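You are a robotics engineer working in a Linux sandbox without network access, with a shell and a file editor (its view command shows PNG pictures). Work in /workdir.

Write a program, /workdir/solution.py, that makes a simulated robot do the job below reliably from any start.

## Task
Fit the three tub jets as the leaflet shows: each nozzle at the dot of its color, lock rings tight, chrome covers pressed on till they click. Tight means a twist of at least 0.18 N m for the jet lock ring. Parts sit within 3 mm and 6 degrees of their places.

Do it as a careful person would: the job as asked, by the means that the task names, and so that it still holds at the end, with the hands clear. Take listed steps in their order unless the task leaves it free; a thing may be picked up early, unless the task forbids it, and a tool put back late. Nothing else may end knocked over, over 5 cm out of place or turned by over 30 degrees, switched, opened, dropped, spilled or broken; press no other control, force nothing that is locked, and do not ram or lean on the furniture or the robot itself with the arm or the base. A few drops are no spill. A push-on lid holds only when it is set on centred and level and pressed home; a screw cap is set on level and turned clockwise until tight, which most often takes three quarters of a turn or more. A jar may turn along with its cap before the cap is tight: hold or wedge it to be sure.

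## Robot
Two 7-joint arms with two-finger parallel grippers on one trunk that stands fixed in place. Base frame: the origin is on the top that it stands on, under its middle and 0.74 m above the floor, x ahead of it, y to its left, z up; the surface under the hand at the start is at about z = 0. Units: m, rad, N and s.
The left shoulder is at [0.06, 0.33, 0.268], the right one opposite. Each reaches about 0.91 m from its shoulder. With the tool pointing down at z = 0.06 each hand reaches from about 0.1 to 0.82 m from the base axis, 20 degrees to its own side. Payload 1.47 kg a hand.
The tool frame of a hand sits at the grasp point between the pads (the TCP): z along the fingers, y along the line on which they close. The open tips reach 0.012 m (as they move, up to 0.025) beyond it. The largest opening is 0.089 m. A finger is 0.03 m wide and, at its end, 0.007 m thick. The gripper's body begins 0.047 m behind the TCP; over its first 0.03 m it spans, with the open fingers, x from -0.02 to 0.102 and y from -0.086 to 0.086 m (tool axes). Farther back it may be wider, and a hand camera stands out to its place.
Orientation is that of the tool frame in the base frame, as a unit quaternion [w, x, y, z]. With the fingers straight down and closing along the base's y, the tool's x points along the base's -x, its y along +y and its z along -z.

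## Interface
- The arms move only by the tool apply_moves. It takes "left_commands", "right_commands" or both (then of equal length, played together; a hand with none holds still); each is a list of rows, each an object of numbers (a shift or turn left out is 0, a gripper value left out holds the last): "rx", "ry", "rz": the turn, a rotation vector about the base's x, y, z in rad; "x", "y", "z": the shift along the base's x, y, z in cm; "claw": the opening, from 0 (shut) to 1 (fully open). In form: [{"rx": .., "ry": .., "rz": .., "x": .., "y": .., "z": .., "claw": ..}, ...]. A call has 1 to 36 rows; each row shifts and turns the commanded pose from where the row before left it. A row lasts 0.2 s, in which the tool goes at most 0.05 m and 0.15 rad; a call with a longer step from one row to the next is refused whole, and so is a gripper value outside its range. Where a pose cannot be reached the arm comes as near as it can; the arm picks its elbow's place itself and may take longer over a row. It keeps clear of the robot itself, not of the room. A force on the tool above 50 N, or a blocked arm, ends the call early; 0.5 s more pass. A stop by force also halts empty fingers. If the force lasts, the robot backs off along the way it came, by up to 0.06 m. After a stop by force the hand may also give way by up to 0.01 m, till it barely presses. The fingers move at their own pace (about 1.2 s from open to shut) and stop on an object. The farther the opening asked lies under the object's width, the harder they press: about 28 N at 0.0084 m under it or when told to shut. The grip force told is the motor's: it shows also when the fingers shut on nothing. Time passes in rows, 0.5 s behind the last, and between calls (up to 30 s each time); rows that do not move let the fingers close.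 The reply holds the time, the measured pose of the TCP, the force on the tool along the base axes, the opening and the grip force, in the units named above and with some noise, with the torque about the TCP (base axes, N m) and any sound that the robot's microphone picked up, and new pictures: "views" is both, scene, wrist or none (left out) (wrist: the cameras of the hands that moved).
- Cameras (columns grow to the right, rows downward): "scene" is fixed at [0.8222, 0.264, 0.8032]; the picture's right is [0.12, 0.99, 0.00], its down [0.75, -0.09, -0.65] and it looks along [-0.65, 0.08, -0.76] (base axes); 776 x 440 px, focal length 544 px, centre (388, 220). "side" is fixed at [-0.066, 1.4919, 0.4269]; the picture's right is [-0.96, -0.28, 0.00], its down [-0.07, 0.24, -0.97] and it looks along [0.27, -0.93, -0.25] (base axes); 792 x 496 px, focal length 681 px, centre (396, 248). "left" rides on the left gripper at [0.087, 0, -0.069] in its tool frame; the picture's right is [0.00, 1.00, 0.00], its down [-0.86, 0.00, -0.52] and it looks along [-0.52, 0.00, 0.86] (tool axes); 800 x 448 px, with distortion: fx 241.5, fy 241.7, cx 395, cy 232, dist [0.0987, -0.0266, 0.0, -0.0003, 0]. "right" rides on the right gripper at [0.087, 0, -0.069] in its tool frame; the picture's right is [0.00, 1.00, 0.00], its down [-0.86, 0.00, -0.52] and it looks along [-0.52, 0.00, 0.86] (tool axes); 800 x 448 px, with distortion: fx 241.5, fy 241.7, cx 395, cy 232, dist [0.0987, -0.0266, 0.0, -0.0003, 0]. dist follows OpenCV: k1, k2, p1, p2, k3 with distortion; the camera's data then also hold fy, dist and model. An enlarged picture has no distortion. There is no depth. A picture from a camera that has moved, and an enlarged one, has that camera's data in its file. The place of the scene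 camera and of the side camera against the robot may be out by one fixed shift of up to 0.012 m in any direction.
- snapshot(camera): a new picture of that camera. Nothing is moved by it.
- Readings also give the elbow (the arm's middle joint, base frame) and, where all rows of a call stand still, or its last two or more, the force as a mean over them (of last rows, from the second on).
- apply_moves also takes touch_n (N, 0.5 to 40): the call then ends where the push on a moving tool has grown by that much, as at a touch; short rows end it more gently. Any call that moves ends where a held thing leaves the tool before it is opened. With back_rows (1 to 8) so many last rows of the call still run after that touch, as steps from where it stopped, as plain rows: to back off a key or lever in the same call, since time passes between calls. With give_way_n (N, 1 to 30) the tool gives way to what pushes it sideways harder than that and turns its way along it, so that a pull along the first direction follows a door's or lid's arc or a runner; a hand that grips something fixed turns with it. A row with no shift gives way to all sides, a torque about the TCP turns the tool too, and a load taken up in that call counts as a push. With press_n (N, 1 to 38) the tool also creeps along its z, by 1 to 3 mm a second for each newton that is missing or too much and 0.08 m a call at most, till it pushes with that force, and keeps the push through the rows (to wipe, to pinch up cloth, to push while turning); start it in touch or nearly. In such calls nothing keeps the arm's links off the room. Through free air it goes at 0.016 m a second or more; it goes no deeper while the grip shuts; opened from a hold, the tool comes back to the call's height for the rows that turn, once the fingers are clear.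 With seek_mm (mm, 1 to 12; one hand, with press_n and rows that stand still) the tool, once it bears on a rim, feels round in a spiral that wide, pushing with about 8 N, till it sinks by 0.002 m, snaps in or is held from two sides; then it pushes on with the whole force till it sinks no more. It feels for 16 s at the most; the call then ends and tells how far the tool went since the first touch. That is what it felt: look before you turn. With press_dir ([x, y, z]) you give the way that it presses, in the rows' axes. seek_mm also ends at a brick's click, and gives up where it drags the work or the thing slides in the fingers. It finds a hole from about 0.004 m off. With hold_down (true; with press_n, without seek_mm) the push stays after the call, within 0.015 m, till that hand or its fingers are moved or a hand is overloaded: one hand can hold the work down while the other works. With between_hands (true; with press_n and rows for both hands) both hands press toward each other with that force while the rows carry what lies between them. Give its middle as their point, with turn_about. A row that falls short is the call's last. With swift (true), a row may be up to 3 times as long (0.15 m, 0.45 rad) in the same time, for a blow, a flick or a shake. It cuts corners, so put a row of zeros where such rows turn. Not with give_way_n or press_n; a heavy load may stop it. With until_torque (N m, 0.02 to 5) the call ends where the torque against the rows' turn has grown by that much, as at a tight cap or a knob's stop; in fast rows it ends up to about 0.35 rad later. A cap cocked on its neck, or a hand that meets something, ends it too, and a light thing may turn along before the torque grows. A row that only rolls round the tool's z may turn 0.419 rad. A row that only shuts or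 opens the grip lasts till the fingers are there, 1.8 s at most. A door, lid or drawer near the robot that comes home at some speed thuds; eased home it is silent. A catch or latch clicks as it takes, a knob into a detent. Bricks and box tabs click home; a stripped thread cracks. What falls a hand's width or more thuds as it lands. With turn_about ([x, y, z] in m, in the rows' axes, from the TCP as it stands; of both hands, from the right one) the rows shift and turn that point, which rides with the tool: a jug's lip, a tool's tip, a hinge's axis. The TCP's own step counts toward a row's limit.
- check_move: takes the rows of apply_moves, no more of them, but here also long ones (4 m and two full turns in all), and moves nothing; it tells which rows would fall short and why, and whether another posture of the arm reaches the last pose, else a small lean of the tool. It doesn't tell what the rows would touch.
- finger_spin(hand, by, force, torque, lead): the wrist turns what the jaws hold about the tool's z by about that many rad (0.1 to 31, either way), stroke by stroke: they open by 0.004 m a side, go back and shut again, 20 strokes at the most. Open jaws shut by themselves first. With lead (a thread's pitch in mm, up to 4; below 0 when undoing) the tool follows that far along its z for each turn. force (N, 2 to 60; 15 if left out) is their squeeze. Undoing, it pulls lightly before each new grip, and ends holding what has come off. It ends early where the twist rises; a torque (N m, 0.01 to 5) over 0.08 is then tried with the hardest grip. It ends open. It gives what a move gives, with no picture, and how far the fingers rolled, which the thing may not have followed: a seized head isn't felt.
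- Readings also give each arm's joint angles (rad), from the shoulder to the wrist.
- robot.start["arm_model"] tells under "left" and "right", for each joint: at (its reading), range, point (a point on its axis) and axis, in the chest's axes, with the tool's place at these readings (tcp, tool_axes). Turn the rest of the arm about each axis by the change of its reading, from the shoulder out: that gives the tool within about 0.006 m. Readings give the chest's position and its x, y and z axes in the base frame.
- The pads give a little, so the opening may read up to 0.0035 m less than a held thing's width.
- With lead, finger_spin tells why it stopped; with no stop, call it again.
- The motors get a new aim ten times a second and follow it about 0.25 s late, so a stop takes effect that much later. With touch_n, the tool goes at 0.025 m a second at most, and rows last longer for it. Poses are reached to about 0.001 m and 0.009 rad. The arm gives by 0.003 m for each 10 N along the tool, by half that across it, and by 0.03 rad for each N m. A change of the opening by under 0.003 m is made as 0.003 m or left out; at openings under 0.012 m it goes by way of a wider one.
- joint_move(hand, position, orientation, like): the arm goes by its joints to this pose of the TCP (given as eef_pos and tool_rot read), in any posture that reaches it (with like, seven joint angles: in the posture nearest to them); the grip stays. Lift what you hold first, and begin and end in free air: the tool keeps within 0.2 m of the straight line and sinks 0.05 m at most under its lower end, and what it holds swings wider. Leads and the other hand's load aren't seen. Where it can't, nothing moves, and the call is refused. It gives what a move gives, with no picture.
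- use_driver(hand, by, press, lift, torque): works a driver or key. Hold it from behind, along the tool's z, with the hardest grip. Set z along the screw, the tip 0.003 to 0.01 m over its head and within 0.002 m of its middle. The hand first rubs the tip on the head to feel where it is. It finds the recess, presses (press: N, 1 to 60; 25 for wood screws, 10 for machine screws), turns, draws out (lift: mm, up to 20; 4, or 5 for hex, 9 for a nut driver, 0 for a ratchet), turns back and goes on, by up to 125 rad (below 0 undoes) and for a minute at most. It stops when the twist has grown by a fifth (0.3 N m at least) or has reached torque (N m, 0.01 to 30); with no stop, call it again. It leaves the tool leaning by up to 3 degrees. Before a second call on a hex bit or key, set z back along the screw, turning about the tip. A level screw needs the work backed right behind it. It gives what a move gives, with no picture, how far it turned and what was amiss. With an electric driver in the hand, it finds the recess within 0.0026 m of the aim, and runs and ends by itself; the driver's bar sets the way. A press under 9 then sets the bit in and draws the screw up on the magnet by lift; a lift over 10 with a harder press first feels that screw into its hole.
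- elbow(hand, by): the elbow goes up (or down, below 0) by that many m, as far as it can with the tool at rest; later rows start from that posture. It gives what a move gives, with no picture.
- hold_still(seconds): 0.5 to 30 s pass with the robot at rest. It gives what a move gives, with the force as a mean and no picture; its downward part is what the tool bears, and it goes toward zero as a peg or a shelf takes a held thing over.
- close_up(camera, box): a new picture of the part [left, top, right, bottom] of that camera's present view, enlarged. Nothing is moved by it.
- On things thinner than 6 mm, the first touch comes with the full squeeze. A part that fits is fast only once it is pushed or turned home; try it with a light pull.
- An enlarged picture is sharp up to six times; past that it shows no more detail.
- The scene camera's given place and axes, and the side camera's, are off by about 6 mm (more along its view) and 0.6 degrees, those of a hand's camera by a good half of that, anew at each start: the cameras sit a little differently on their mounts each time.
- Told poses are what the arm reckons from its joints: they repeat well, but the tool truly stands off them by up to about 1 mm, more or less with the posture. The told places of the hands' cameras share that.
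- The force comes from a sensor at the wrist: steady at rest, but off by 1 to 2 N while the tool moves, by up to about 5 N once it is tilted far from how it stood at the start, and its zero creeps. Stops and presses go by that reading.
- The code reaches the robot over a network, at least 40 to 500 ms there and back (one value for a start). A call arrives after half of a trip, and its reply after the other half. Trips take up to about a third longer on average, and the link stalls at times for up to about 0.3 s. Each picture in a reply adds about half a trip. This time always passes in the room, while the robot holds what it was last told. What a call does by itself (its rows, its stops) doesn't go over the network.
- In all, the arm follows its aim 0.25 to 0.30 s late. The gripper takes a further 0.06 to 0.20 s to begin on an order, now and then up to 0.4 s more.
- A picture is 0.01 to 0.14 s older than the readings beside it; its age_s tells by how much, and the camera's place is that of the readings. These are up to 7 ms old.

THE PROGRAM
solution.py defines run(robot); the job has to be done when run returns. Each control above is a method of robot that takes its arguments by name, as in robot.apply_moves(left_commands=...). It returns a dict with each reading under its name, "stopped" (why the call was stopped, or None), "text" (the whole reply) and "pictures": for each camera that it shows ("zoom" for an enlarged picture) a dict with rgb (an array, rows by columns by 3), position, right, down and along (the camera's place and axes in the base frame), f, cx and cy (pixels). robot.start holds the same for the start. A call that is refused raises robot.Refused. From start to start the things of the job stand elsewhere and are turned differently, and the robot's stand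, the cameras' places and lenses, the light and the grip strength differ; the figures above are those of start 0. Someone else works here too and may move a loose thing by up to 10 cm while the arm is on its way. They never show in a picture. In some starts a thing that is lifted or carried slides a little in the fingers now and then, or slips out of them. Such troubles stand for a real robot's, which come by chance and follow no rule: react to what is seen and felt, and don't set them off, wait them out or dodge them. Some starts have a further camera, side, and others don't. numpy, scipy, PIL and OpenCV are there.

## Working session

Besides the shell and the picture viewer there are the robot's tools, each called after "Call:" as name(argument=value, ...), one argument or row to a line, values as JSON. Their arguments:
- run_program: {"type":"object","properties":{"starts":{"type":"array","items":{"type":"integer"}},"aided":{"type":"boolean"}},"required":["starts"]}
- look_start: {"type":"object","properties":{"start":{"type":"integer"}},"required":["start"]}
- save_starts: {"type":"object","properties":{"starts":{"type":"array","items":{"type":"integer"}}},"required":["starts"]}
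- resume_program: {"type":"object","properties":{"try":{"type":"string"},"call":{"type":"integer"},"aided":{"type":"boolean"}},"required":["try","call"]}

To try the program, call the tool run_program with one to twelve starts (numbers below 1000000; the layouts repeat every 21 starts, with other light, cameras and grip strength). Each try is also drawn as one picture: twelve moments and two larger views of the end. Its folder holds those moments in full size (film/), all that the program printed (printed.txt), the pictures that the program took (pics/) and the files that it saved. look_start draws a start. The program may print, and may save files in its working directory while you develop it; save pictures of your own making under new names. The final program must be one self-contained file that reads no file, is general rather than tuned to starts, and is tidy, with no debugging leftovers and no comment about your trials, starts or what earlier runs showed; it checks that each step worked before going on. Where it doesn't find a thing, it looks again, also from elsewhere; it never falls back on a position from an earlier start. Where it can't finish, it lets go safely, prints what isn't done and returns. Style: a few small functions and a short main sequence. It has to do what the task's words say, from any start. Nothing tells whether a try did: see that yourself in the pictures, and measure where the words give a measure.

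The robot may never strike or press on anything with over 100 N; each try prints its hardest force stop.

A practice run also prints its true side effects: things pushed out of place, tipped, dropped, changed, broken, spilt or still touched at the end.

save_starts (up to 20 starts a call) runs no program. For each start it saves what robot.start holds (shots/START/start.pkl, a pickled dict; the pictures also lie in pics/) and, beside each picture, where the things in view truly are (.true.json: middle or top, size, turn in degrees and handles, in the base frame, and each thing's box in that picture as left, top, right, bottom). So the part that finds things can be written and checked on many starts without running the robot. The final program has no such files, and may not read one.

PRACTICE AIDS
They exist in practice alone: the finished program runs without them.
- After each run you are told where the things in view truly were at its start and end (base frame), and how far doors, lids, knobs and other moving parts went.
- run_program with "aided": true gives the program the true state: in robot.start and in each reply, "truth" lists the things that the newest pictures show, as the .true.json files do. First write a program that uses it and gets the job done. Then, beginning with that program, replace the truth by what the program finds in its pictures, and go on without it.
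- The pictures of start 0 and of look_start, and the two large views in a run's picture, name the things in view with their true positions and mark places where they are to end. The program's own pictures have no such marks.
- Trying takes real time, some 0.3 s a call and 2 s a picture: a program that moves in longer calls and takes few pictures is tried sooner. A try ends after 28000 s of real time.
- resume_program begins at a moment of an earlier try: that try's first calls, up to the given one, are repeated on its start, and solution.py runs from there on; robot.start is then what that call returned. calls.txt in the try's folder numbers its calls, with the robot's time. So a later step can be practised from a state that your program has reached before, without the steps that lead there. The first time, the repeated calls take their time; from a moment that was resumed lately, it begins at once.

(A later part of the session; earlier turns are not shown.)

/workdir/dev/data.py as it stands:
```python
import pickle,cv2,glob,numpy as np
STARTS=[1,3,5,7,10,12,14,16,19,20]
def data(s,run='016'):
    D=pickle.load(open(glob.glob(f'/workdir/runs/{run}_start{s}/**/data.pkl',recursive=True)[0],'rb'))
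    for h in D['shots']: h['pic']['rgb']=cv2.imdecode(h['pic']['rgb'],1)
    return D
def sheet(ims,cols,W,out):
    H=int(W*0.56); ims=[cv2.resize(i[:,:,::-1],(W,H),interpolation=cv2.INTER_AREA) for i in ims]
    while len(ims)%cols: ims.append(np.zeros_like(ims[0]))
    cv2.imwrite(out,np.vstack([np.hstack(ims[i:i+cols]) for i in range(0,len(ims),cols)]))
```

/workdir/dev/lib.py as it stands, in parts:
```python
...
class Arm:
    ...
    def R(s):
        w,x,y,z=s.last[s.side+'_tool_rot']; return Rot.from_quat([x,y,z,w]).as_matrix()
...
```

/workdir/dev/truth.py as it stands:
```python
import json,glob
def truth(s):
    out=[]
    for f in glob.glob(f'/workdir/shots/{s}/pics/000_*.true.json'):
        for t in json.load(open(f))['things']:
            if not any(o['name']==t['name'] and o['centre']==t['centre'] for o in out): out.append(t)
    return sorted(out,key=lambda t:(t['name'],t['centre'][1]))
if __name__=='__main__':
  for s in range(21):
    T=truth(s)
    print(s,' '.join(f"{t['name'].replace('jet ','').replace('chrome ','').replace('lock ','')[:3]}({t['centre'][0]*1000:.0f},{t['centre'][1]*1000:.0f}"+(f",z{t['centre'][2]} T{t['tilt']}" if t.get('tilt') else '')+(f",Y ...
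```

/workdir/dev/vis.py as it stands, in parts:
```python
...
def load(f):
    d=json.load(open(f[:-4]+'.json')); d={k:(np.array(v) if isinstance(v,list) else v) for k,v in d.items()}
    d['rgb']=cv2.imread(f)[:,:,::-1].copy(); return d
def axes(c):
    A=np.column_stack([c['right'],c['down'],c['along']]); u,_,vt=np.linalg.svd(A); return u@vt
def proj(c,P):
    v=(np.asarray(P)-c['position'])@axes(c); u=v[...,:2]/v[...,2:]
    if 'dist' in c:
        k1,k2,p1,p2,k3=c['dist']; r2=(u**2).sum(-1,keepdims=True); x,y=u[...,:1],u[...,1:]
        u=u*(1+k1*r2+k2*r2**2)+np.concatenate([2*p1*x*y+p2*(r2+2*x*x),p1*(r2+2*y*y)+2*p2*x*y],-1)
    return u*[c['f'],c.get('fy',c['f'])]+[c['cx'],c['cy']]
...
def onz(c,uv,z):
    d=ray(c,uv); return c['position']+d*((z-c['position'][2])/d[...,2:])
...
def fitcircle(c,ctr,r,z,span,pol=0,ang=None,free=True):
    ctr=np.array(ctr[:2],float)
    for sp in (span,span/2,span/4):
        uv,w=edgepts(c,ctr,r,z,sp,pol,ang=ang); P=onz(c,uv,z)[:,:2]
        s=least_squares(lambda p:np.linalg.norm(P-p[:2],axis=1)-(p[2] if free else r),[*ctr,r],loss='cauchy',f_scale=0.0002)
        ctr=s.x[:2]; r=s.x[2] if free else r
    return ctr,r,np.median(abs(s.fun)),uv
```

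```bash
cd /workdir && python dev/truth.py && python - <<'E'
import sys; sys.path.insert(0,'dev')
from data import *
D=data(3)
for h in D['shots']: print(h['tag'], h['p'], h['w'], {k:(np.round(v,3).tolist() if k!='rgb' else v.shape) for k,v in h['pic'].items() if k in('rgb','f','cx','cy','position')})
print(D['shots'][0]['truth'][:3])
E
```

```text
0 blu(220,669) cov(408,40) cov(408,160) cov(382,286) gre(257,575) gas(258,50,Y-90) gas(213,135,Y-90) gas(303,135,Y-90) rin(409,407) rin(427,499) rin(429,598) yel(161,568) ['teal pajama top']
1 blu(325,674) cov(423,19) cov(366,205) cov(393,301) gre(277,546) gas(258,50,Y-90) gas(213,135,Y-90) gas(303,135,Y-90) rin(403,430) rin(361,505) rin(433,604) pan(253,350) tub(328,350) tub(600,350) yel(116,491) ['teal pajama top']
2 blu(241,691) cov(375,95) cov(403,190) cov(403,280) gre(270,591) gas(258,50,Y-90) gas(213,135,Y-90) gas(303,135,Y-90) rin(366,411) rin(434,511) rin(403,600) pan(253,350) tub(328,350) tub(600,350) yel(218,575) ['teal pajama top']
3 blu(268,575) cov(436,-2) cov(375,90) cov(424,179) gre(265,501) gas(258,-50,Y-90) gas(213,35,Y-90) gas(303,35,Y-90) rin(374,330) rin(403,415) rin(443,498) pan(253,250) tub(328,250) tub(600,250) yel(110,499,z0.014 T90) []
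4 blu(317,634) cov(410,42) cov(431,133) cov(375,293) gre(307,580) gas(258,50,Y-90) gas(213,135,Y-90) gas(303,135,Y-90) rin(403,430) rin(412,516) rin(403,600) pan(253,350) tub(600,350) yel(226,596) ['folded pajama top', 'teal pajama top']
5 blu(236,649) cov(417,79) cov(371,196) cov(435,303) gre(259,581) gas(258,50,Y-90) gas(213,135,Y-90) gas(303,135,Y-90) rin(418,398) rin(434,529) rin(403,600) pan(253,350) tub(328,350) tub(601,352) yel(164,572) ['teal pajama top']
6 blu(195,656) cov(378,75) cov(403,190) cov(403,280) gre(196,564) gas(258,50,Y-90) gas(213,135,Y-90) gas(303,135,Y-90) rin(361,404) rin(368,530) rin(403,600) pan(253,350) tub(328,350) tub(600,350) yel(108,438) ['teal pajama top']
7 blu(265,509) cov(444,-59) cov(383,93) cov(376,196) gre(211,467) gas(258,-50,Y-90) gas(213,35,Y-90) gas(303,35,Y-90) rin(384,319) rin(437,411) rin(377,488) pan(253,250) tub(328,250) tub(600,250) yel(162,489) []
8 blu(307,684) cov(422,45) cov(425,196) cov(403,280) gre(222,581) gas(258,50,Y-90) gas(213,135,Y-90) gas(303,135,Y-90) rin(403,430) rin(376,523) rin(437,602) pan(253,350) tub(328,350) tub(600,350) yel(163,539) ['teal pajama top']
9 blu(181,778) cov(374,110) cov(405,211) cov(403,280) gre(330,559) gas(258,50,Y-90) gas(213,135,Y-90) gas(303,135,Y-90) rin(419,447) rin(397,525) rin(403,600) tub(600,350) yel(235,560) ['folded pajama top', 'folded pajama top', 'teal pajama top']
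10 blu(163,739) cov(403,100) cov(442,181) cov(396,290) gre(287,582) gas(258,50,Y-90) gas(213,135,Y-90) gas(303,135,Y-90) rin(403,430) rin(403,515) rin(365,585) pan(253,350) tub(328,350) tub(600,350) yel(106,557) ['teal pajama top']
11 blu(296,672) cov(428,32) cov(386,219) cov(428,305) gre(267,553) gas(258,50,Y-90) gas(213,135,Y-90) gas(303,135,Y-90) rin(364,400) rin(386,494) rin(403,600) pan(253,350) tub(328,350) tub(600,350) yel(189,574) ['teal pajama top']
12 blu(234,638) cov(379,80) cov(403,190) cov(376,296) gre(260,584) gas(258,50,Y-90) gas(213,135,Y-90) gas(303,135,Y-90) rin(421,426) rin(403,515) rin(403,600) yel(109,530) ['teal pajama top']
13 blu(234,646) cov(422,53) cov(374,197) cov(430,279) gre(328,585) gas(258,50,Y-90) gas(213,135,Y-90) gas(303,135,Y-90) rin(403,430) rin(403,515) rin(421,590) pan(253,350) tub(328,350) tub(600,350) yel(109,558) ['teal pajama top']
14 blu(248,692) cov(386,98) cov(394,197) cov(403,280) gre(266,567) gas(258,50,Y-90) gas(213,135,Y-90) gas(303,135,Y-90) rin(361,439) rin(418,534) rin(403,600) pan(253,350) tub(328,350) tub(600,350) yel(107,585,z0.014 T90) []
15 blu(320,528) cov(434,-10) cov(375,75) cov(425,201) gre(271,440) gas(258,-50,Y-90) gas(213,35,Y-90) gas(303,35,Y-90) rin(410,301) rin(434,416) rin(403,500) pan(253,250) tub(328,250) tub(600,250) yel(200,477) []
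16 blu(212,765) cov(405,69) cov(416,199) cov(370,303) gre(327,595) gas(258,50,Y-90) gas(213,135,Y-90) gas(303,135,Y-90) rin(436,433) rin(435,524) rin(403,600) pan(253,350) tub(328,350) tub(600,350) yel(187,600) ['teal pajama top']
17 blu(304,756) cov(424,75) cov(382,160) cov(429,266) gre(267,594) gas(258,50,Y-90) gas(213,135,Y-90) gas(303,135,Y-90) rin(403,430) rin(403,515) rin(419,581) tub(600,350) yel(209,544) ['folded pajama top', 'folded pajama top', 'teal pajama top']
18 blu(229,617) cov(416,74) cov(417,167) cov(365,289) gre(221,547) gas(258,50,Y-90) gas(213,135,Y-90) gas(303,135,Y-90) rin(403,430) rin(418,518) rin(403,600) pan(253,350) tub(328,350) tub(600,350) yel(116,603) []
19 blu(276,751,z0.014 T90) cov(414,59) cov(403,190) cov(443,279) gre(308,602) gas(258,50,Y-90) gas(213,135,Y-90) gas(303,135,Y-90) rin(394,414) rin(397,497) rin(405,573) pan(253,350) tub(328,350) tub(600,350) yel(117,508,z0.014 T90) ['teal pajama top']
20 blu(356,659) cov(437,-4) cov(417,84) cov(443,200) gre(324,475) gas(258,-50,Y-90) gas(213,35,Y-90) gas(303,35,Y-90) rin(428,338) rin(414,430) rin(403,500) pan(253,250) tub(328,250) tub(600,250) yel(243,446) []
survey90 [0.0597 0.5939 0.3915] 0.0888 {'position': [0.061, 0.66, 0.481], 'f': 419.4, 'cx': 399.6, 'cy': 378.7, 'rgb': (448, 800, 3)}
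survey45 [0.2677 0.5372 0.3905] 0.0888 {'position': [0.315, 0.584, 0.48], 'f': 419.4, 'cx': 399.6, 'cy': 378.7, 'rgb': (448, 800, 3)}
survey0 [0.2934 0.3296 0.391 ] 0.0888 {'position': [0.36, 0.33, 0.48], 'f': 419.4, 'cx': 399.6, 'cy': 378.7, 'rgb': (448, 800, 3)}
survey-45 [0.2673 0.1231 0.3911] 0.0888 {'position': [0.314, 0.076, 0.48], 'f': 419.4, 'cx': 399.6, 'cy': 378.7, 'rgb': (448, 800, 3)}
calib [0.2238 0.2501 0.2199] 0.0888 {'position': [0.312, 0.25, 0.289], 'f': 669.1, 'cx': 402.2, 'cy': 417.5, 'rgb': (448, 800, 3)}
calib [0.2527 0.2504 0.1152] 0.0888 {'position': [0.34, 0.25, 0.184], 'f': 918.0, 'cx': 399.7, 'cy': 128.8, 'rgb': (448, 800, 3)}
calib [0.2132 0.2501 0.1502] 0.0888 {'position': [0.301, 0.251, 0.219], 'f': 991.0, 'cx': 403.7, 'cy': 463.0, 'rgb': (448, 800, 3)}
calib [0.2532 0.2503 0.1301] 0.0888 {'position': [0.253, 0.338, 0.199], 'f': 999.0, 'cx': 403.7, 'cy': 177.2, 'rgb': (448, 800, 3)}
calib [0.2529 0.25   0.1302] 0.0888 {'position': [0.253, 0.163, 0.199], 'f': 999.0, 'cx': 403.7, 'cy': 177.2, 'rgb': (448, 800, 3)}
over grey [0.2654 0.501  0.22  ] 0.0395 {'position': [0.353, 0.501, 0.289], 'f': 530.6, 'cx': 398.6, 'cy': 342.9, 'rgb': (448, 800, 3)}
near grey [0.2647 0.5    0.1232] 0.0395 {'position': [0.352, 0.5, 0.192], 'f': 1007.9, 'cx': 405.7, 'cy': 265.0, 'rgb': (448, 800, 3)}
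grasp grey [0.2649 0.5009 0.0643] 0.0176 {'position': [0.353, 0.501, 0.133], 'f': 738.9, 'cx': 402.6, 'cy': 94.5, 'rgb': (448, 800, 3)}
held grey [0.2234 0.2499 0.1661] 0.0176 {'position': [0.311, 0.25, 0.235], 'f': 738.9, 'cx': 402.6, 'cy': 94.5, 'rgb': (448, 800, 3)}
over lock [0.4041 0.4143 0.2202] 0.0605 {'position': [0.492, 0.414, 0.289], 'f': 530.6, 'cx': 402.6, 'cy': 342.9, 'rgb': (448, 800, 3)}
near lock [0.4029 0.4148 0.0814] 0.0605 {'position': [0.49, 0.415, 0.15], 'f': 907.9, 'cx': 403.3, 'cy': 201.8, 'rgb': (448, 800, 3)}
grasp lock [0.4028 0.4146 0.0331] 0.0459 {'position': [0.49, 0.414, 0.102], 'f': 684.8, 'cx': 402.3, 'cy': 62.3, 'rgb': (448, 800, 3)}
held lock [0.2228 0.2494 0.1501] 0.0459 {'position': [0.31, 0.249, 0.22], 'f': 689.0, 'cx': 399.7, 'cy': 62.6, 'rgb': (448, 800, 3)}
over cover [0.4232 0.1778 0.2206] 0.0675 {'position': [0.511, 0.178, 0.289], 'f': 528.3, 'cx': 403.6, 'cy': 345.5, 'rgb': (448, 800, 3)}
near cover [0.4246 0.179  0.094 ] 0.0675 {'position': [0.512, 0.179, 0.163], 'f': 939.0, 'cx': 401.6, 'cy': 220.0, 'rgb': (448, 800, 3)}
grasp cover [0.4248 0.1787 0.0354] 0.0568 {'position': [0.512, 0.178, 0.105], 'f': 675.1, 'cx': 403.6, 'cy': 44.5, 'rgb': (448, 800, 3)}
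held cover [0.2229 0.2502 0.1498] 0.0568 {'position': [0.31, 0.249, 0.219], 'f': 670.7, 'cx': 400.9, 'cy': 47.1, 'rgb': (448, 800, 3)}
over gasket [0.3035 0.0351 0.2193] 0.0568 {'position': [0.391, 0.035, 0.288], 'f': 528.3, 'cx': 399.6, 'cy': 343.4, 'rgb': (448, 800, 3)}
near gasket [0.303  0.0352 0.079 ] 0.0568 {'position': [0.391, 0.035, 0.148], 'f': 886.4, 'cx': 399.7, 'cy': 189.7, 'rgb': (448, 800, 3)}
grasp gasket [0.3033 0.0351 0.0355] 0.0353 {'position': [0.391, 0.035, 0.105], 'f': 689.4, 'cx': 401.0, 'cy': 59.7, 'rgb': (448, 800, 3)}
held gasket [0.2232 0.2509 0.1502] 0.0347 {'position': [0.311, 0.251, 0.219], 'f': 677.7, 'cx': 402.2, 'cy': 56.0, 'rgb': (448, 800, 3)}
[{'name': 'blue jet nozzle', 'centre': [0.268, 0.575, 0.035], 'size': [0.027, 0.027, 0.056], 'yaw': -179.0, 'tilt': 0, 'foot_top_z': [0.007, 0.063]}, {'name': 'jet gasket', 'centre': [0.213, 0.035, 0.017], 'size': [0.048, 0.048, 0.005], 'yaw': -90.0, 'tilt': 0, 'foot_top_z': [0.014, 0.019]}, {'name': 'yellow jet nozzle', 'centre': [0.11, 0.499, 0.014], 'size': [0.027, 0.027, 0.056], 'yaw': -85.0, 'tilt': 90, 'foot_top_z': [-0.006, 0.033]}]
```

View /workdir/start0/pics/000_scene.png

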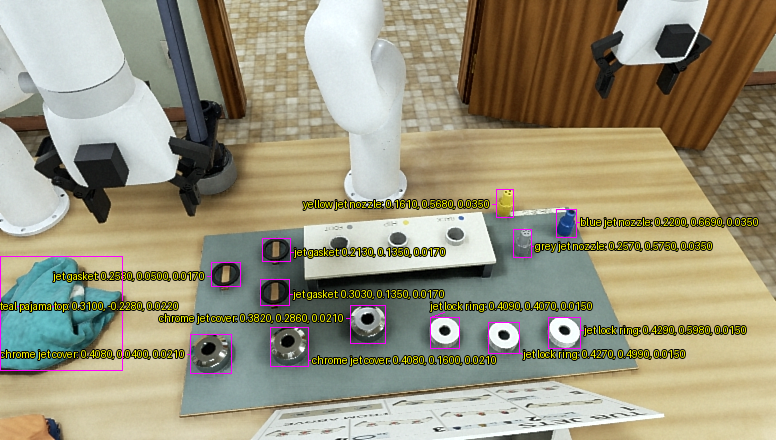

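```bash
cd /workdir && python - <<'E'
import sys; sys.path.insert(0,'dev')
from data import *
ims=[]
for s in (3,10):
    D=data(s)
    ims+=[h['pic']['rgb'] for h in D['shots'] if h['tag'].startswith('near')]
ims=[ims[i] for i in (0,4,1,5,2,6,3,7)]
sheet(ims,2,800,'dev/a.png')
E
```

```text
(no output)
```

View /workdir/dev/a.png

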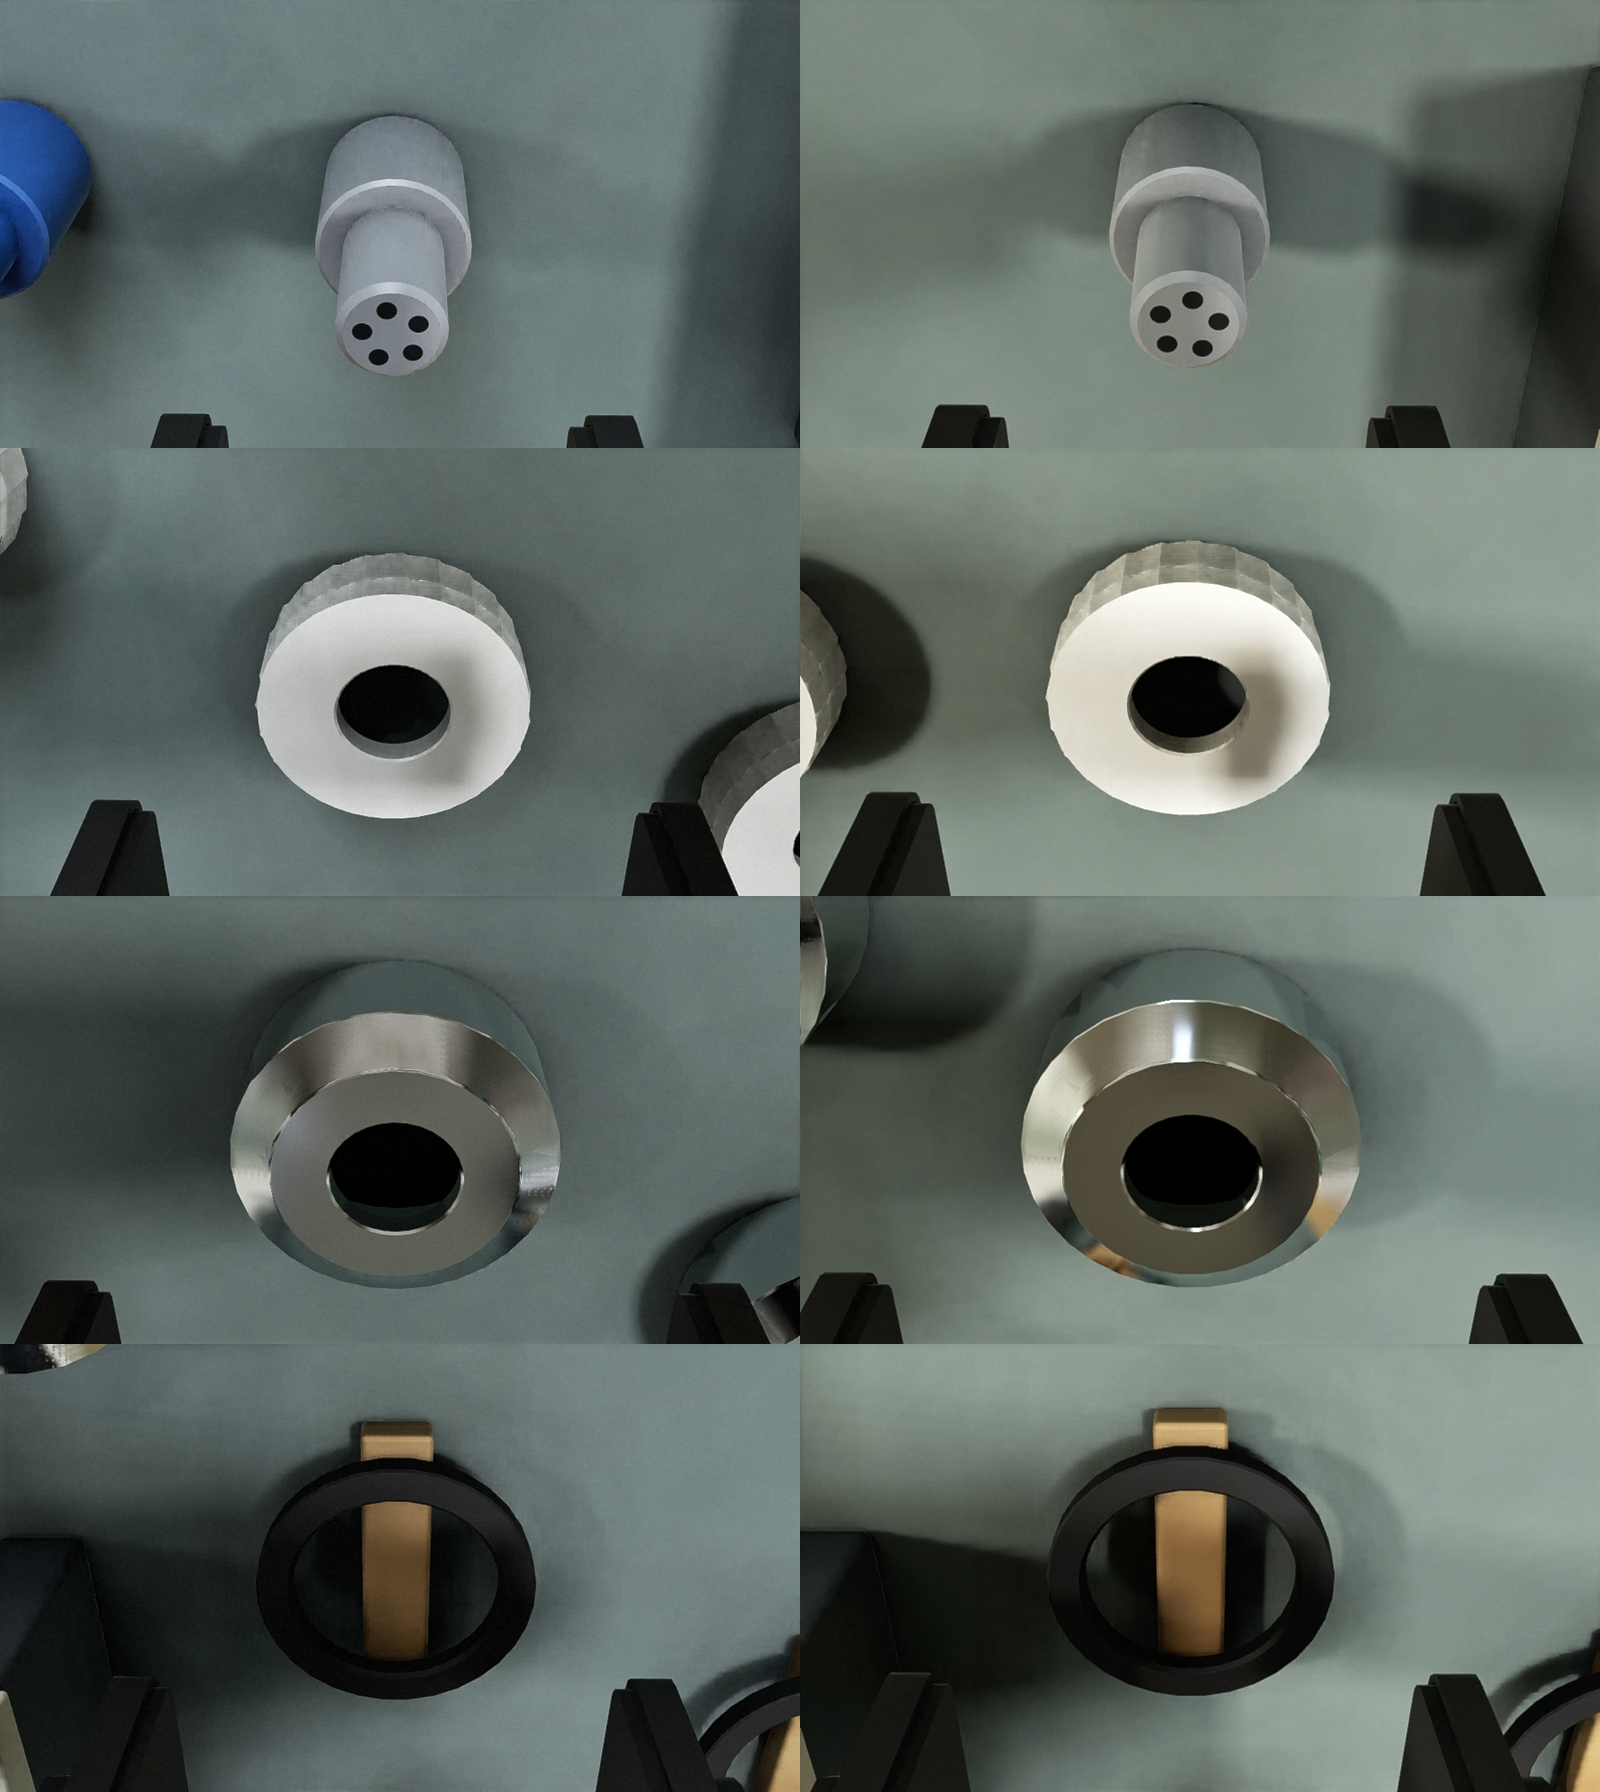

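```bash
cd /workdir && python - <<'E'
import sys; sys.path.insert(0,'dev')
from data import *
ims=[]
D=data(10)
ims+=[h['pic']['rgb'] for h in D['shots'] if h['tag'].startswith('held')]
ims+=[h['pic']['rgb'] for h in D['shots'] if h['tag'].startswith('calib')][:2]
sheet(ims,2,800,'dev/a.png')
E
```

```text
(no output)
```

View /workdir/dev/a.png

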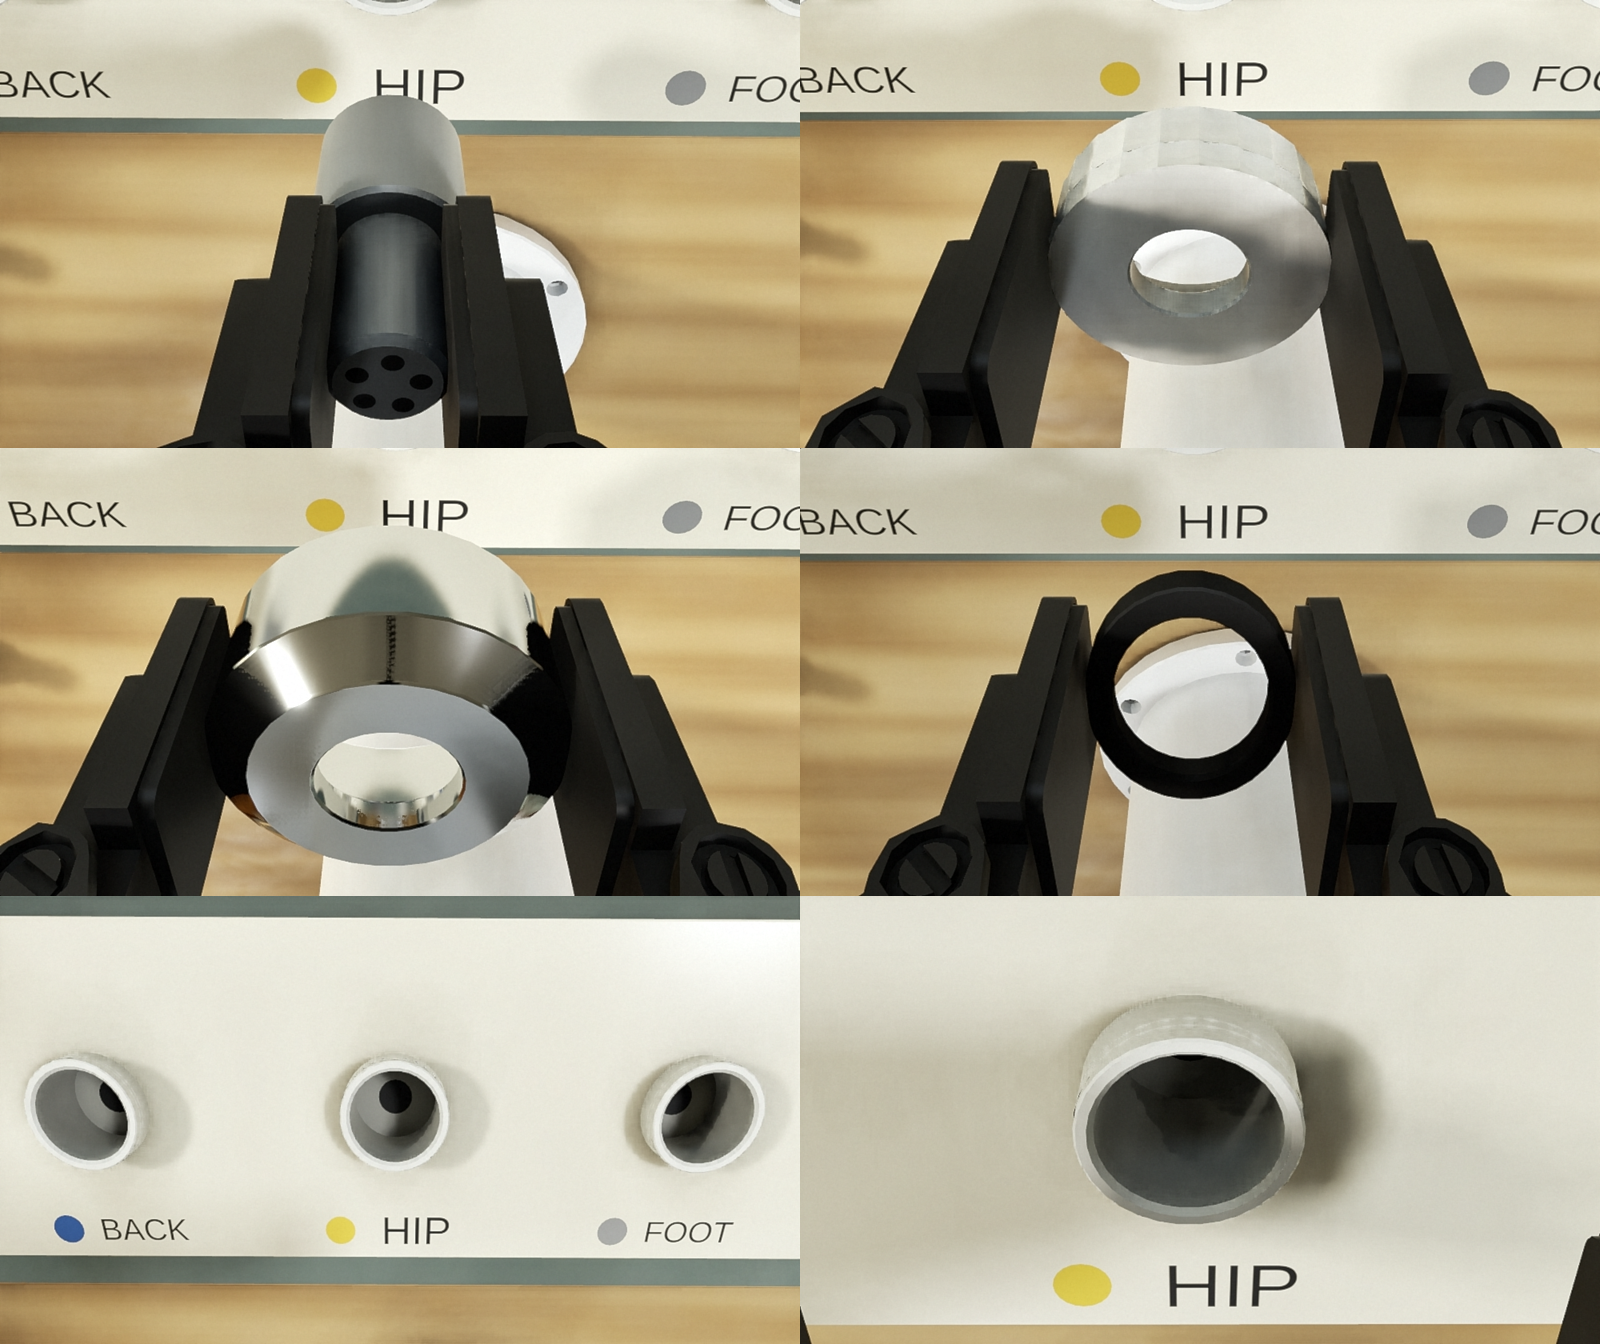

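```bash
cd /workdir && grep -h "check" runs/*/printed.txt | cut -c1-260 | head -50; python - <<'E'
import sys,pickle; sys.path.insert(0,'dev')
from data import *
for s in (1,16):
  D=data(s)
  for h in D['shots']:
    k='cover' if s==1 else 'lock'
    if k in h['tag']:
        t=min([t for t in h['truth'] if k in t['name']],key=lambda t:np.linalg.norm(np.array(t['centre'])-h['p']))
        print(s,h['tag'],h['p'],h['w'],t['centre'],t['tilt'])
S=pickle.load(open('shots/6/start.pkl','rb')); print(S['arm_model']['left']); print([k for k in S])
E
```

```text
check [0.2535, 0.35, 0.11] 0 every row is in reach
check [0.2535, 0.35, 0.09] 0 every row is in reach
check [0.2535, 0.35, 0.07] 0 every row is in reach
1 over cover [0.3927 0.3009 0.2196] 0.0676 [0.393, 0.301, 0.021] 0
1 near cover [0.3926 0.3007 0.0934] 0.0676 [0.354, 0.269, 0.021] 0
1 grasp cover [0.3585 0.2729 0.043 ] 0.0568 [0.354, 0.273, 0.021] 0
1 held cover [0.223  0.3507 0.1505] 0.0568 [0.218, 0.351, 0.128] 0
16 over lock [0.4043 0.6006 0.2201] 0.0605 [0.403, 0.6, 0.015] 0
16 near lock [0.4031 0.5993 0.082 ] 0.0605 [0.435, 0.643, 0.015] 0
16 grasp lock [0.4352 0.6427 0.0346] 0.0463 [0.435, 0.643, 0.015] 0
16 held lock [0.2227 0.3494 0.1505] 0.0463 [0.223, 0.35, 0.131] 0
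{'at': [-0.63652, -0.65694, 0.29828, 2.30977, 0.18134, 1.46835, 2.72446], 'range': [[-3.05433, 3.05433], [-2.02458, 2.05949], [-3.05433, 3.05433], [-0.05236, 3.15905], [-3.05433, 3.05433], [-1.65806, 3.10669], [-3.05433, 3.05433]], 'point': [[0.06, 0.33, 0.0], [0.06, 0.33, 0.0], [-0.0839, 0.2236, 0.232], [-0.0428, 0.2348, 0.2627], [0.2816, 0.363, 0.3036], [0.2816, 0.363, 0.3036], [0.3511, 0.3938, 0.2067]], 'axis': [[0.0, 0.0, -1.0], [-0.5945, 0.8041, 0.0], [0.4911, 0.3631, -0.7918], [-0.3811, 0.9069, 0.1794], [-0.9098, -0.4025, 0.1019], [-0.4046, 0.9145, 0.0], [-0.0004, -0.0002, 1.0]], 'slides': [False, False, False, False, False, False, False], 'tcp': [0.3512, 0.3939, 0.0569], 'tool_axes': [[-1.0, 0.0005, -0.0004], [0.0005, 1.0, 0.0002], [0.0004, 0.0002, -1.0]]}
['stopped', 'text', 'clock', 'left_eef_pos', 'left_tool_rot', 'left_force', 'left_ft_torque', 'left_grip_width', 'left_finger_force', 'left_joint angles', 'left_elbow', 'right_eef_pos', 'right_tool_rot', 'right_force', 'right_ft_torque', 'right_grip_width', 'right_finger_force', 'right_joint angles', 'right_elbow', 'chest position', 'chest axes', 'pictures', 'arm_model']
```

```bash
cd /workdir && python - <<'E'
import sys,pickle; sys.path.insert(0,'dev')
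from data import *
print([(0,0,-0.02),(0,0,0),(0,0,-0.004),(0,0,-0.004),(0.0005,0,-0.004),(0,0.0005,-0.004),(-0.0005,0,0),(0,-0.0005,0),(0,0,-0.002),(0,0,-0.002),(0,0,0.01),(0,0,-0.01)])
for s in (1,3,5,7,10,12):
  D=data(s); print(s,D['track'])
E
cat dev/e9.py | head -60; sed -E "s/\{\"(left|right) joints allow a turn about the tool's z of\": \[[^]]*\](, |\})//" runs/013_start0/printed.txt | cut -c1-230 | head -70
```

```text
[(0, 0, -0.02), (0, 0, 0), (0, 0, -0.004), (0, 0, -0.004), (0.0005, 0, -0.004), (0, 0.0005, -0.004), (-0.0005, 0, 0), (0, -0.0005, 0), (0, 0, -0.002), (0, 0, -0.002), (0, 0, 0.01), (0, 0, -0.01)]
1 [[-0.1, 0.1, -0.0], [-0.1, -0.1, 0.1], [0.4, 0.0, 0.6], [0.4, 0.2, -0.1], [0.4, 0.4, 0.2], [0.9, 0.0, 0.0], [0.0, 0.4, 0.1], [0.4, 0.0, 0.0], [0.3, 0.0, 0.9], [0.2, 0.0, -0.1], [0.3, -0.3, 0.2], [0.2, -0.4, 0.9], [0.3, -0.4, 0.2]]
3 [[0.5, -0.2, -0.2], [0.4, -0.1, -0.2], [0.1, -0.2, -0.4], [0.4, 0.2, -0.1], [0.0, -0.1, 0.4], [0.6, -0.7, 0.2], [0.7, 0.4, 0.3], [0.0, -0.5, 0.1], [0.1, -0.5, 0.0], [0.0, -0.4, 0.2], [0.6, 0.0, 0.0], [0.2, 0.0, 0.1], [0.2, -0.6, 0.2]]
5 [[0.2, -0.9, 0.4], [0.2, -1.0, 0.5], [0.4, -0.9, 0.3], [0.2, -0.5, 1.0], [0.6, -1.0, 0.2], [0.4, -0.3, -0.1], [0.0, -0.4, 0.1], [0.0, 0.1, 0.0], [0.4, -0.3, 0.7], [0.0, -0.6, 0.5], [0.0, -0.5, 0.3], [-0.4, -0.4, 0.9], [0.1, -0.5, 0.2]]
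7 [[0.2, 0.2, -0.3], [0.2, 0.1, -0.1], [-0.4, 0.6, 0.1], [-0.1, 0.5, -0.4], [-0.2, 0.5, 0.1], [-0.1, 0.2, 0.1], [0.3, 0.2, 0.1], [0.3, 0.7, 0.1], [0.3, 0.5, 0.0], [0.3, 0.7, -0.2], [-0.3, 0.4, -0.1], [0.4, 0.7, 0.4], [-0.2, 0.5, 0.2]]
10 [[0.0, 0.1, -0.5], [0.0, -0.1, -0.3], [-0.3, -0.3, -0.3], [-0.2, -0.3, -0.1], [-0.5, -0.2, -0.3], [-0.1, -0.6, 0.3], [0.0, 0.3, 0.2], [0.5, 0.0, 0.2], [0.2, 0.0, -0.3], [0.0, 0.0, -0.1], [-0.4, -0.6, -0.2], [0.0, -0.3, -0.2], [0.2, -0.3, -0.2]]
12 [[0.0, -0.1, 0.1], [-0.1, -0.1, 0.2], [0.2, 0.1, -0.3], [0.6, 0.4, -0.5], [1.0, -0.3, -0.7], [0.4, 0.3, 0.3], [0.8, 0.1, 0.2], [0.8, 0.6, 0.2], [-0.2, 0.1, 0.0], [0.1, 0.3, -0.5], [-0.1, 0.2, 0.4], [0.3, 0.3, -0.1], [0.2, 0.1, -0.6]]
def run(robot):
    L=Arm(robot,'left')
    S=[[0.250,0.252],[0.250,0.352],[0.251,0.453]]
    L.claw(0.038)
    for i,s in enumerate(S):
        s=sock(L,s); S[i]=s; print('socket',s)
        L.go([*s,0.10],down(0.0),step=0.01)
        L.go([*s,0.080],step=0.002,touch_n=3); gs(robot,L,'touch')
        L.go([*s,0.080],step=0.002,touch_n=8); gs(robot,L,'touch8')
        L.go([*s,0.080],step=0.002,touch_n=15); gs(robot,L,'touch15',L.zoom([*s,0.065],0.035))
        L.go([*s,0.15])
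    x,y=0.409,0.407
    s=sock(L,S[0])
    L.goh([x,y,0.15],0.0,claw=0.06/0.089)
    L.go([x,y,0.09],down(0.0)); L.zoom([x,y,0.02],0.04)
    L.go([x,y,0.0335],down(0.0),step=0.02)
    L.claw(0.0); gs(robot,L,'ring',L.zoom([x,y,0.02],0.035),'lock')
    L.go([x,y,0.15]); gs(robot,L,'lift',L.zoom([x,y,0.135],0.035),'lock')
    L.go([s[0]-0.03,s[1],0.15]); L.zoom([*s,0.07],0.035)
    L.go([*s,0.13]); L.go([*s,0.103],down(0.0),step=0.01,touch_n=5); gs(robot,L,'pre',L.zoom([*s,0.075],0.035),'lock')
    L.go([*s,0.080],step=0.002,touch_n=4); gs(robot,L,'touch',L.zoom([*s,0.075],0.035),'lock')
socket [0.2506 0.2525]
[187.7] touch p=[0.2509 0.2524 0.0911] h=0 w=0.0381 ff=0.1 F=[0.2, 0.1, 0.2] Tz=-0.01  stopped in row 7 
[189.6] touch8 p=[0.2511 0.252  0.0879] h=0 w=0.0381 ff=0.0 F=[0.2, -0.1, 0.3] Tz=0.0  stopped in row 6 
[191.3] touch15 p=[0.251  0.2521 0.0867] h=0 w=0.0381 ff=0.0 F=[-1.7, 1.1, 2.3] Tz=-0.04 dz=-28 g=[0.251, 0.253, 0.059] tilt=0 yaw=-90.0 stopped in row 4 
socket [0.2508 0.3527]
[201.0] touch p=[0.2511 0.3526 0.0957] h=-0 w=0.0381 ff=0.0 F=[-0.2, 0.5, 0.6] Tz=0.0  stopped in row 4 
[202.5] touch8 p=[0.251  0.353  0.0956] h=-0 w=0.0381 ff=0.1 F=[-0.2, 0.0, 1.0] Tz=0.01  stopped in row 3 
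[205.1] touch15 p=[0.2516 0.3536 0.0866] h=-0 w=0.0385 ff=0.1 F=[1.1, 0.2, 1.6] Tz=0.03 dz=-27 g=[0.251, 0.353, 0.06] tilt=0 yaw=-92.0 stopped in row 8 
socket [0.2512 0.4525]
[214.2] touch p=[0.2513 0.453  0.0922] h=0 w=0.0381 ff=0.0 F=[0.1, 0.3, 0.3] Tz=0.01  stopped in row 6 
[215.7] touch8 p=[0.2518 0.453  0.0917] h=0 w=0.0381 ff=0.1 F=[-0.1, 0.1, 0.2] Tz=0.01  stopped in row 4 
[217.9] touch15 p=[0.2518 0.4534 0.0864] h=0 w=0.0385 ff=0.9 F=[0.1, -0.2, 1.6] Tz=0.02 dz=-26 g=[0.251, 0.454, 0.06] tilt=0 yaw=-90.0 stopped in row 6 
[232.1] ring p=[0.4088 0.4073 0.0335] h=0 w=0.0462 ff=27.7 F=[0.1, -0.1, 0.7] Tz=0.0 dz=-19 g=[0.409, 0.408, 0.015] tilt=0 yaw=0.0  
[233.9] lift p=[0.4095 0.4062 0.1501] h=0 w=0.0462 ff=27.6 F=[0.0, 0.1, 0.2] Tz=0.0 dz=-19 g=[0.41, 0.407, 0.131] tilt=0 yaw=0.0  
[239.7] pre p=[0.2497 0.252  0.1029] h=0 w=0.0462 ff=27.2 F=[0.1, 0.2, 0.3] Tz=0.0 dz=-20 g=[0.25, 0.252, 0.083] tilt=0 yaw=0.0  
[241.9] touch p=[0.2511 0.2519 0.095 ] h=0 w=0.0462 ff=27.4 F=[-0.3, 0.2, 0.7] Tz=0.0 dz=-20 g=[0.251, 0.252, 0.075] tilt=0 yaw=0.0 stopped in row 6 
```

```bash
mkdir -p /workdir/src && cd /workdir
cat > dev/cal0.py <<'E'
import sys; sys.path.insert(0,'/workdir/dev')
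from data import *; from vis import *
import pickle
def field(rgb):
    tone=cv2.GaussianBlur(np.sqrt(rgb.astype(np.float32)+8),(0,0),1.0)
    gx,gy=(cv2.Sobel(tone,-1,*d,scale=1/8) for d in ((1,0),(0,1)))
    f=np.dstack([(gx*gx-gy*gy).mean(2),(2*gx*gy).mean(2)])
    p=cv2.dilate(np.linalg.norm(f,axis=2),np.ones((5,5)))
    return f/(p+0.1**2)[...,None]
def corr(c,m):
    A=axes(c); d=dict(c); d['position']=c['position']+A@m[:3]; B=A@Rot.from_rotvec(m[3:]).as_matrix()
    d['right'],d['down'],d['along']=B.T; return d
def hough(c,ctr,R,H):
    F=cv2.GaussianBlur(field(c['rgb']),(0,0),0.7); a=np.linspace(0,2*np.pi,180,endpoint=False); out=np.zeros((len(H),len(R)))
    rad=np.stack([np.cos(a),np.sin(a),0*a],-1); tan=np.stack([-np.sin(a),np.cos(a),0*a],-1)
    for i,h in enumerate(H):
        P=np.array(ctr)+[0,0,h]+R[:,None,None]*rad; uv=proj(c,P); t=proj(c,P+1e-4*tan)-uv; ang=2*np.arctan2(t[...,1],t[...,0])
        v=cv2.remap(F,uv.astype(np.float32),None,cv2.INTER_LINEAR)
        out[i]=-(v[...,0]*np.cos(ang)+v[...,1]*np.sin(ang)).mean(1)
    return out
if __name__=='__main__':
  M={}
  for s in STARTS:
    D=data(s); sh=[h for h in D['shots'] if h['tag']=='calib']
    P=[t for h in D['shots'] for t in h['truth'] if 'panel' in t['name']][-1]['centre']; m=np.zeros(6); S=np.array(P[:2])
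    for it in range(3):
        obs=[]
        for i,h in enumerate(sh):
            c=corr(h['pic'],m)
            for dy in ((-0.1,0,0.1) if i==0 else (0,)):
                if it==0 and dy: continue
                g=S+[0,dy]; best=None
                for dx0 in ((-.004,0,.004) if it==0 else (0,)):
                  for dy0 in ((-.004,0,.004) if it==0 else (0,)):
                    r=fitcircle(c,g+[dx0,dy0],0.01445,0.069,0.003 if it==0 else 0.0008,1,free=False)
                    if best is None or r[2]<best[2]: best=r
                obs.append((h['pic'],proj(c,[*best[0],0.069]),dy,best[2]))
        def res(p):
            return np.concatenate([(onz(corr(c,p[:6]),uv,0.069)[:2]-p[6:8]-[p[8]*dy,dy])/0.0002 for c,uv,dy,_ in obs]+[p[:3]/0.003,p[3:6]/0.005])
        r=least_squares(res,np.r_[m,S,0],x_scale=1e-3); m=r.x[:6]; S=r.x[6:8]
    print(s,m*1000,S,r.x[8].round(4),'rms',np.round(np.sqrt((r.fun[:-6]**2).mean())*0.2,2),np.round([o[3]*1000 for o in obs],2))
    M[s]=(m,S)
  pickle.dump(M,open('/workdir/dev/mounts.pkl','wb'))
E
python dev/cal0.py
```

```text
1 [-0.4027  2.8207  5.5051  6.3775 -1.1401  0.5882] [0.2527 0.3499] 0.0 rms 0.06 [0.1  0.11 0.12 0.07 0.08 0.07 0.09]
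3 [ 0.5009 -2.4021  0.3946  2.3086  2.7702 -1.9914] [0.2529 0.25  ] 0.0027 rms 0.09 [0.08 0.09 0.09 0.04 0.04 0.05 0.06]
5 [ -1.0674   7.8913  -4.7587  46.1053 -11.8323 -20.2074] [0.2549 0.3543] 0.0048 rms 0.51 [0.13 0.15 0.13 0.12 0.14 0.14 0.12]
7 [-1.6503 -1.0706 -2.0354 -0.4126  4.3257  7.3315] [0.2533 0.2502] -0.0007 rms 0.07 [0.07 0.07 0.08 0.09 0.07 0.1  0.05]
10 [-2.338  -0.1888 -5.0369  5.8319 16.4602 30.3411] [0.2553 0.3491] -0.0057 rms 0.38 [0.14 0.1  0.17 0.16 0.12 0.14 0.11]
12 [ 0.7422 -6.4797 -1.0285  0.2018  1.1587  0.7273] [0.2532 0.3498] 0.0029 rms 0.04 [0.08 0.08 0.09 0.05 0.05 0.04 0.07]
14 [-7.0397 -1.5006 -4.6439 -9.3155 40.3007 48.299 ] [0.2539 0.3503] 0.0094 rms 0.4 [0.12 0.12 0.12 0.12 0.14 0.1  0.12]
16 [-11.3749  -4.3834   6.2872 -21.0809  51.1177  39.5645] [0.2539 0.3503] 0.0035 rms 0.47 [0.13 0.1  0.15 0.11 0.14 0.1  0.14]
19 [ 5.2492  2.7559 -0.3151  6.1848 -1.3713 -2.7858] [0.2531 0.35  ] 0.0016 rms 0.07 [0.09 0.08 0.09 0.06 0.06 0.1  0.08]
20 [-2.0756  3.4146  3.2862 -2.9809 -2.5109 -4.6844] [0.2535 0.2494] 0.0005 rms 0.14 [0.07 0.1  0.08 0.06 0.05 0.04 0.09]
```

```bash
cd /workdir && cat > dev/h1.py <<'E'
from cal0 import *
M=pickle.load(open('/workdir/dev/mounts.pkl','rb'))
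R=np.arange(0.012,0.0201,0.0001); H=np.arange(0.055,0.0731,0.0001); acc=0;n=0
for s in (1,3,7,12,19):
    D=data(s); m,S=M[s]
    for h in [h for h in D['shots'] if h['tag']=='calib'][1:]:
        acc=acc+hough(corr(h['pic'],m),[*S,0],R,H); n+=1
acc/=n
from scipy.ndimage import maximum_filter
for i,j in zip(*np.where((acc==maximum_filter(acc,5))&(acc>0.15))): print(round(H[i]*1000,1),round(R[j]*1000,1),acc[i,j].round(2))
cv2.imwrite('/workdir/dev/a.png',cv2.resize(np.clip(acc[::-1]*300,0,255).astype(np.uint8),None,fx=4,fy=4))
E
cd dev && python h1.py
```

```text
56.7 13.0 0.17
57.1 17.5 0.19
57.5 12.6 0.17
59.3 12.2 0.17
60.7 12.9 0.17
62.5 13.7 0.15
62.7 17.2 0.16
62.7 19.2 0.15
62.9 13.8 0.15
63.5 18.6 0.15
63.8 16.4 0.16
64.3 17.9 0.2
65.2 17.4 0.17
65.3 15.1 0.2
65.7 16.9 0.17
65.9 15.5 0.2
65.9 18.7 0.18
66.1 14.6 0.19
66.8 16.0 0.22
66.8 18.1 0.18
67.2 17.8 0.17
68.2 16.9 0.2
69.0 14.4 0.62
69.4 17.4 0.39
70.3 15.3 0.31
71.6 15.7 0.22
72.1 13.7 0.15
72.3 15.1 0.16
```

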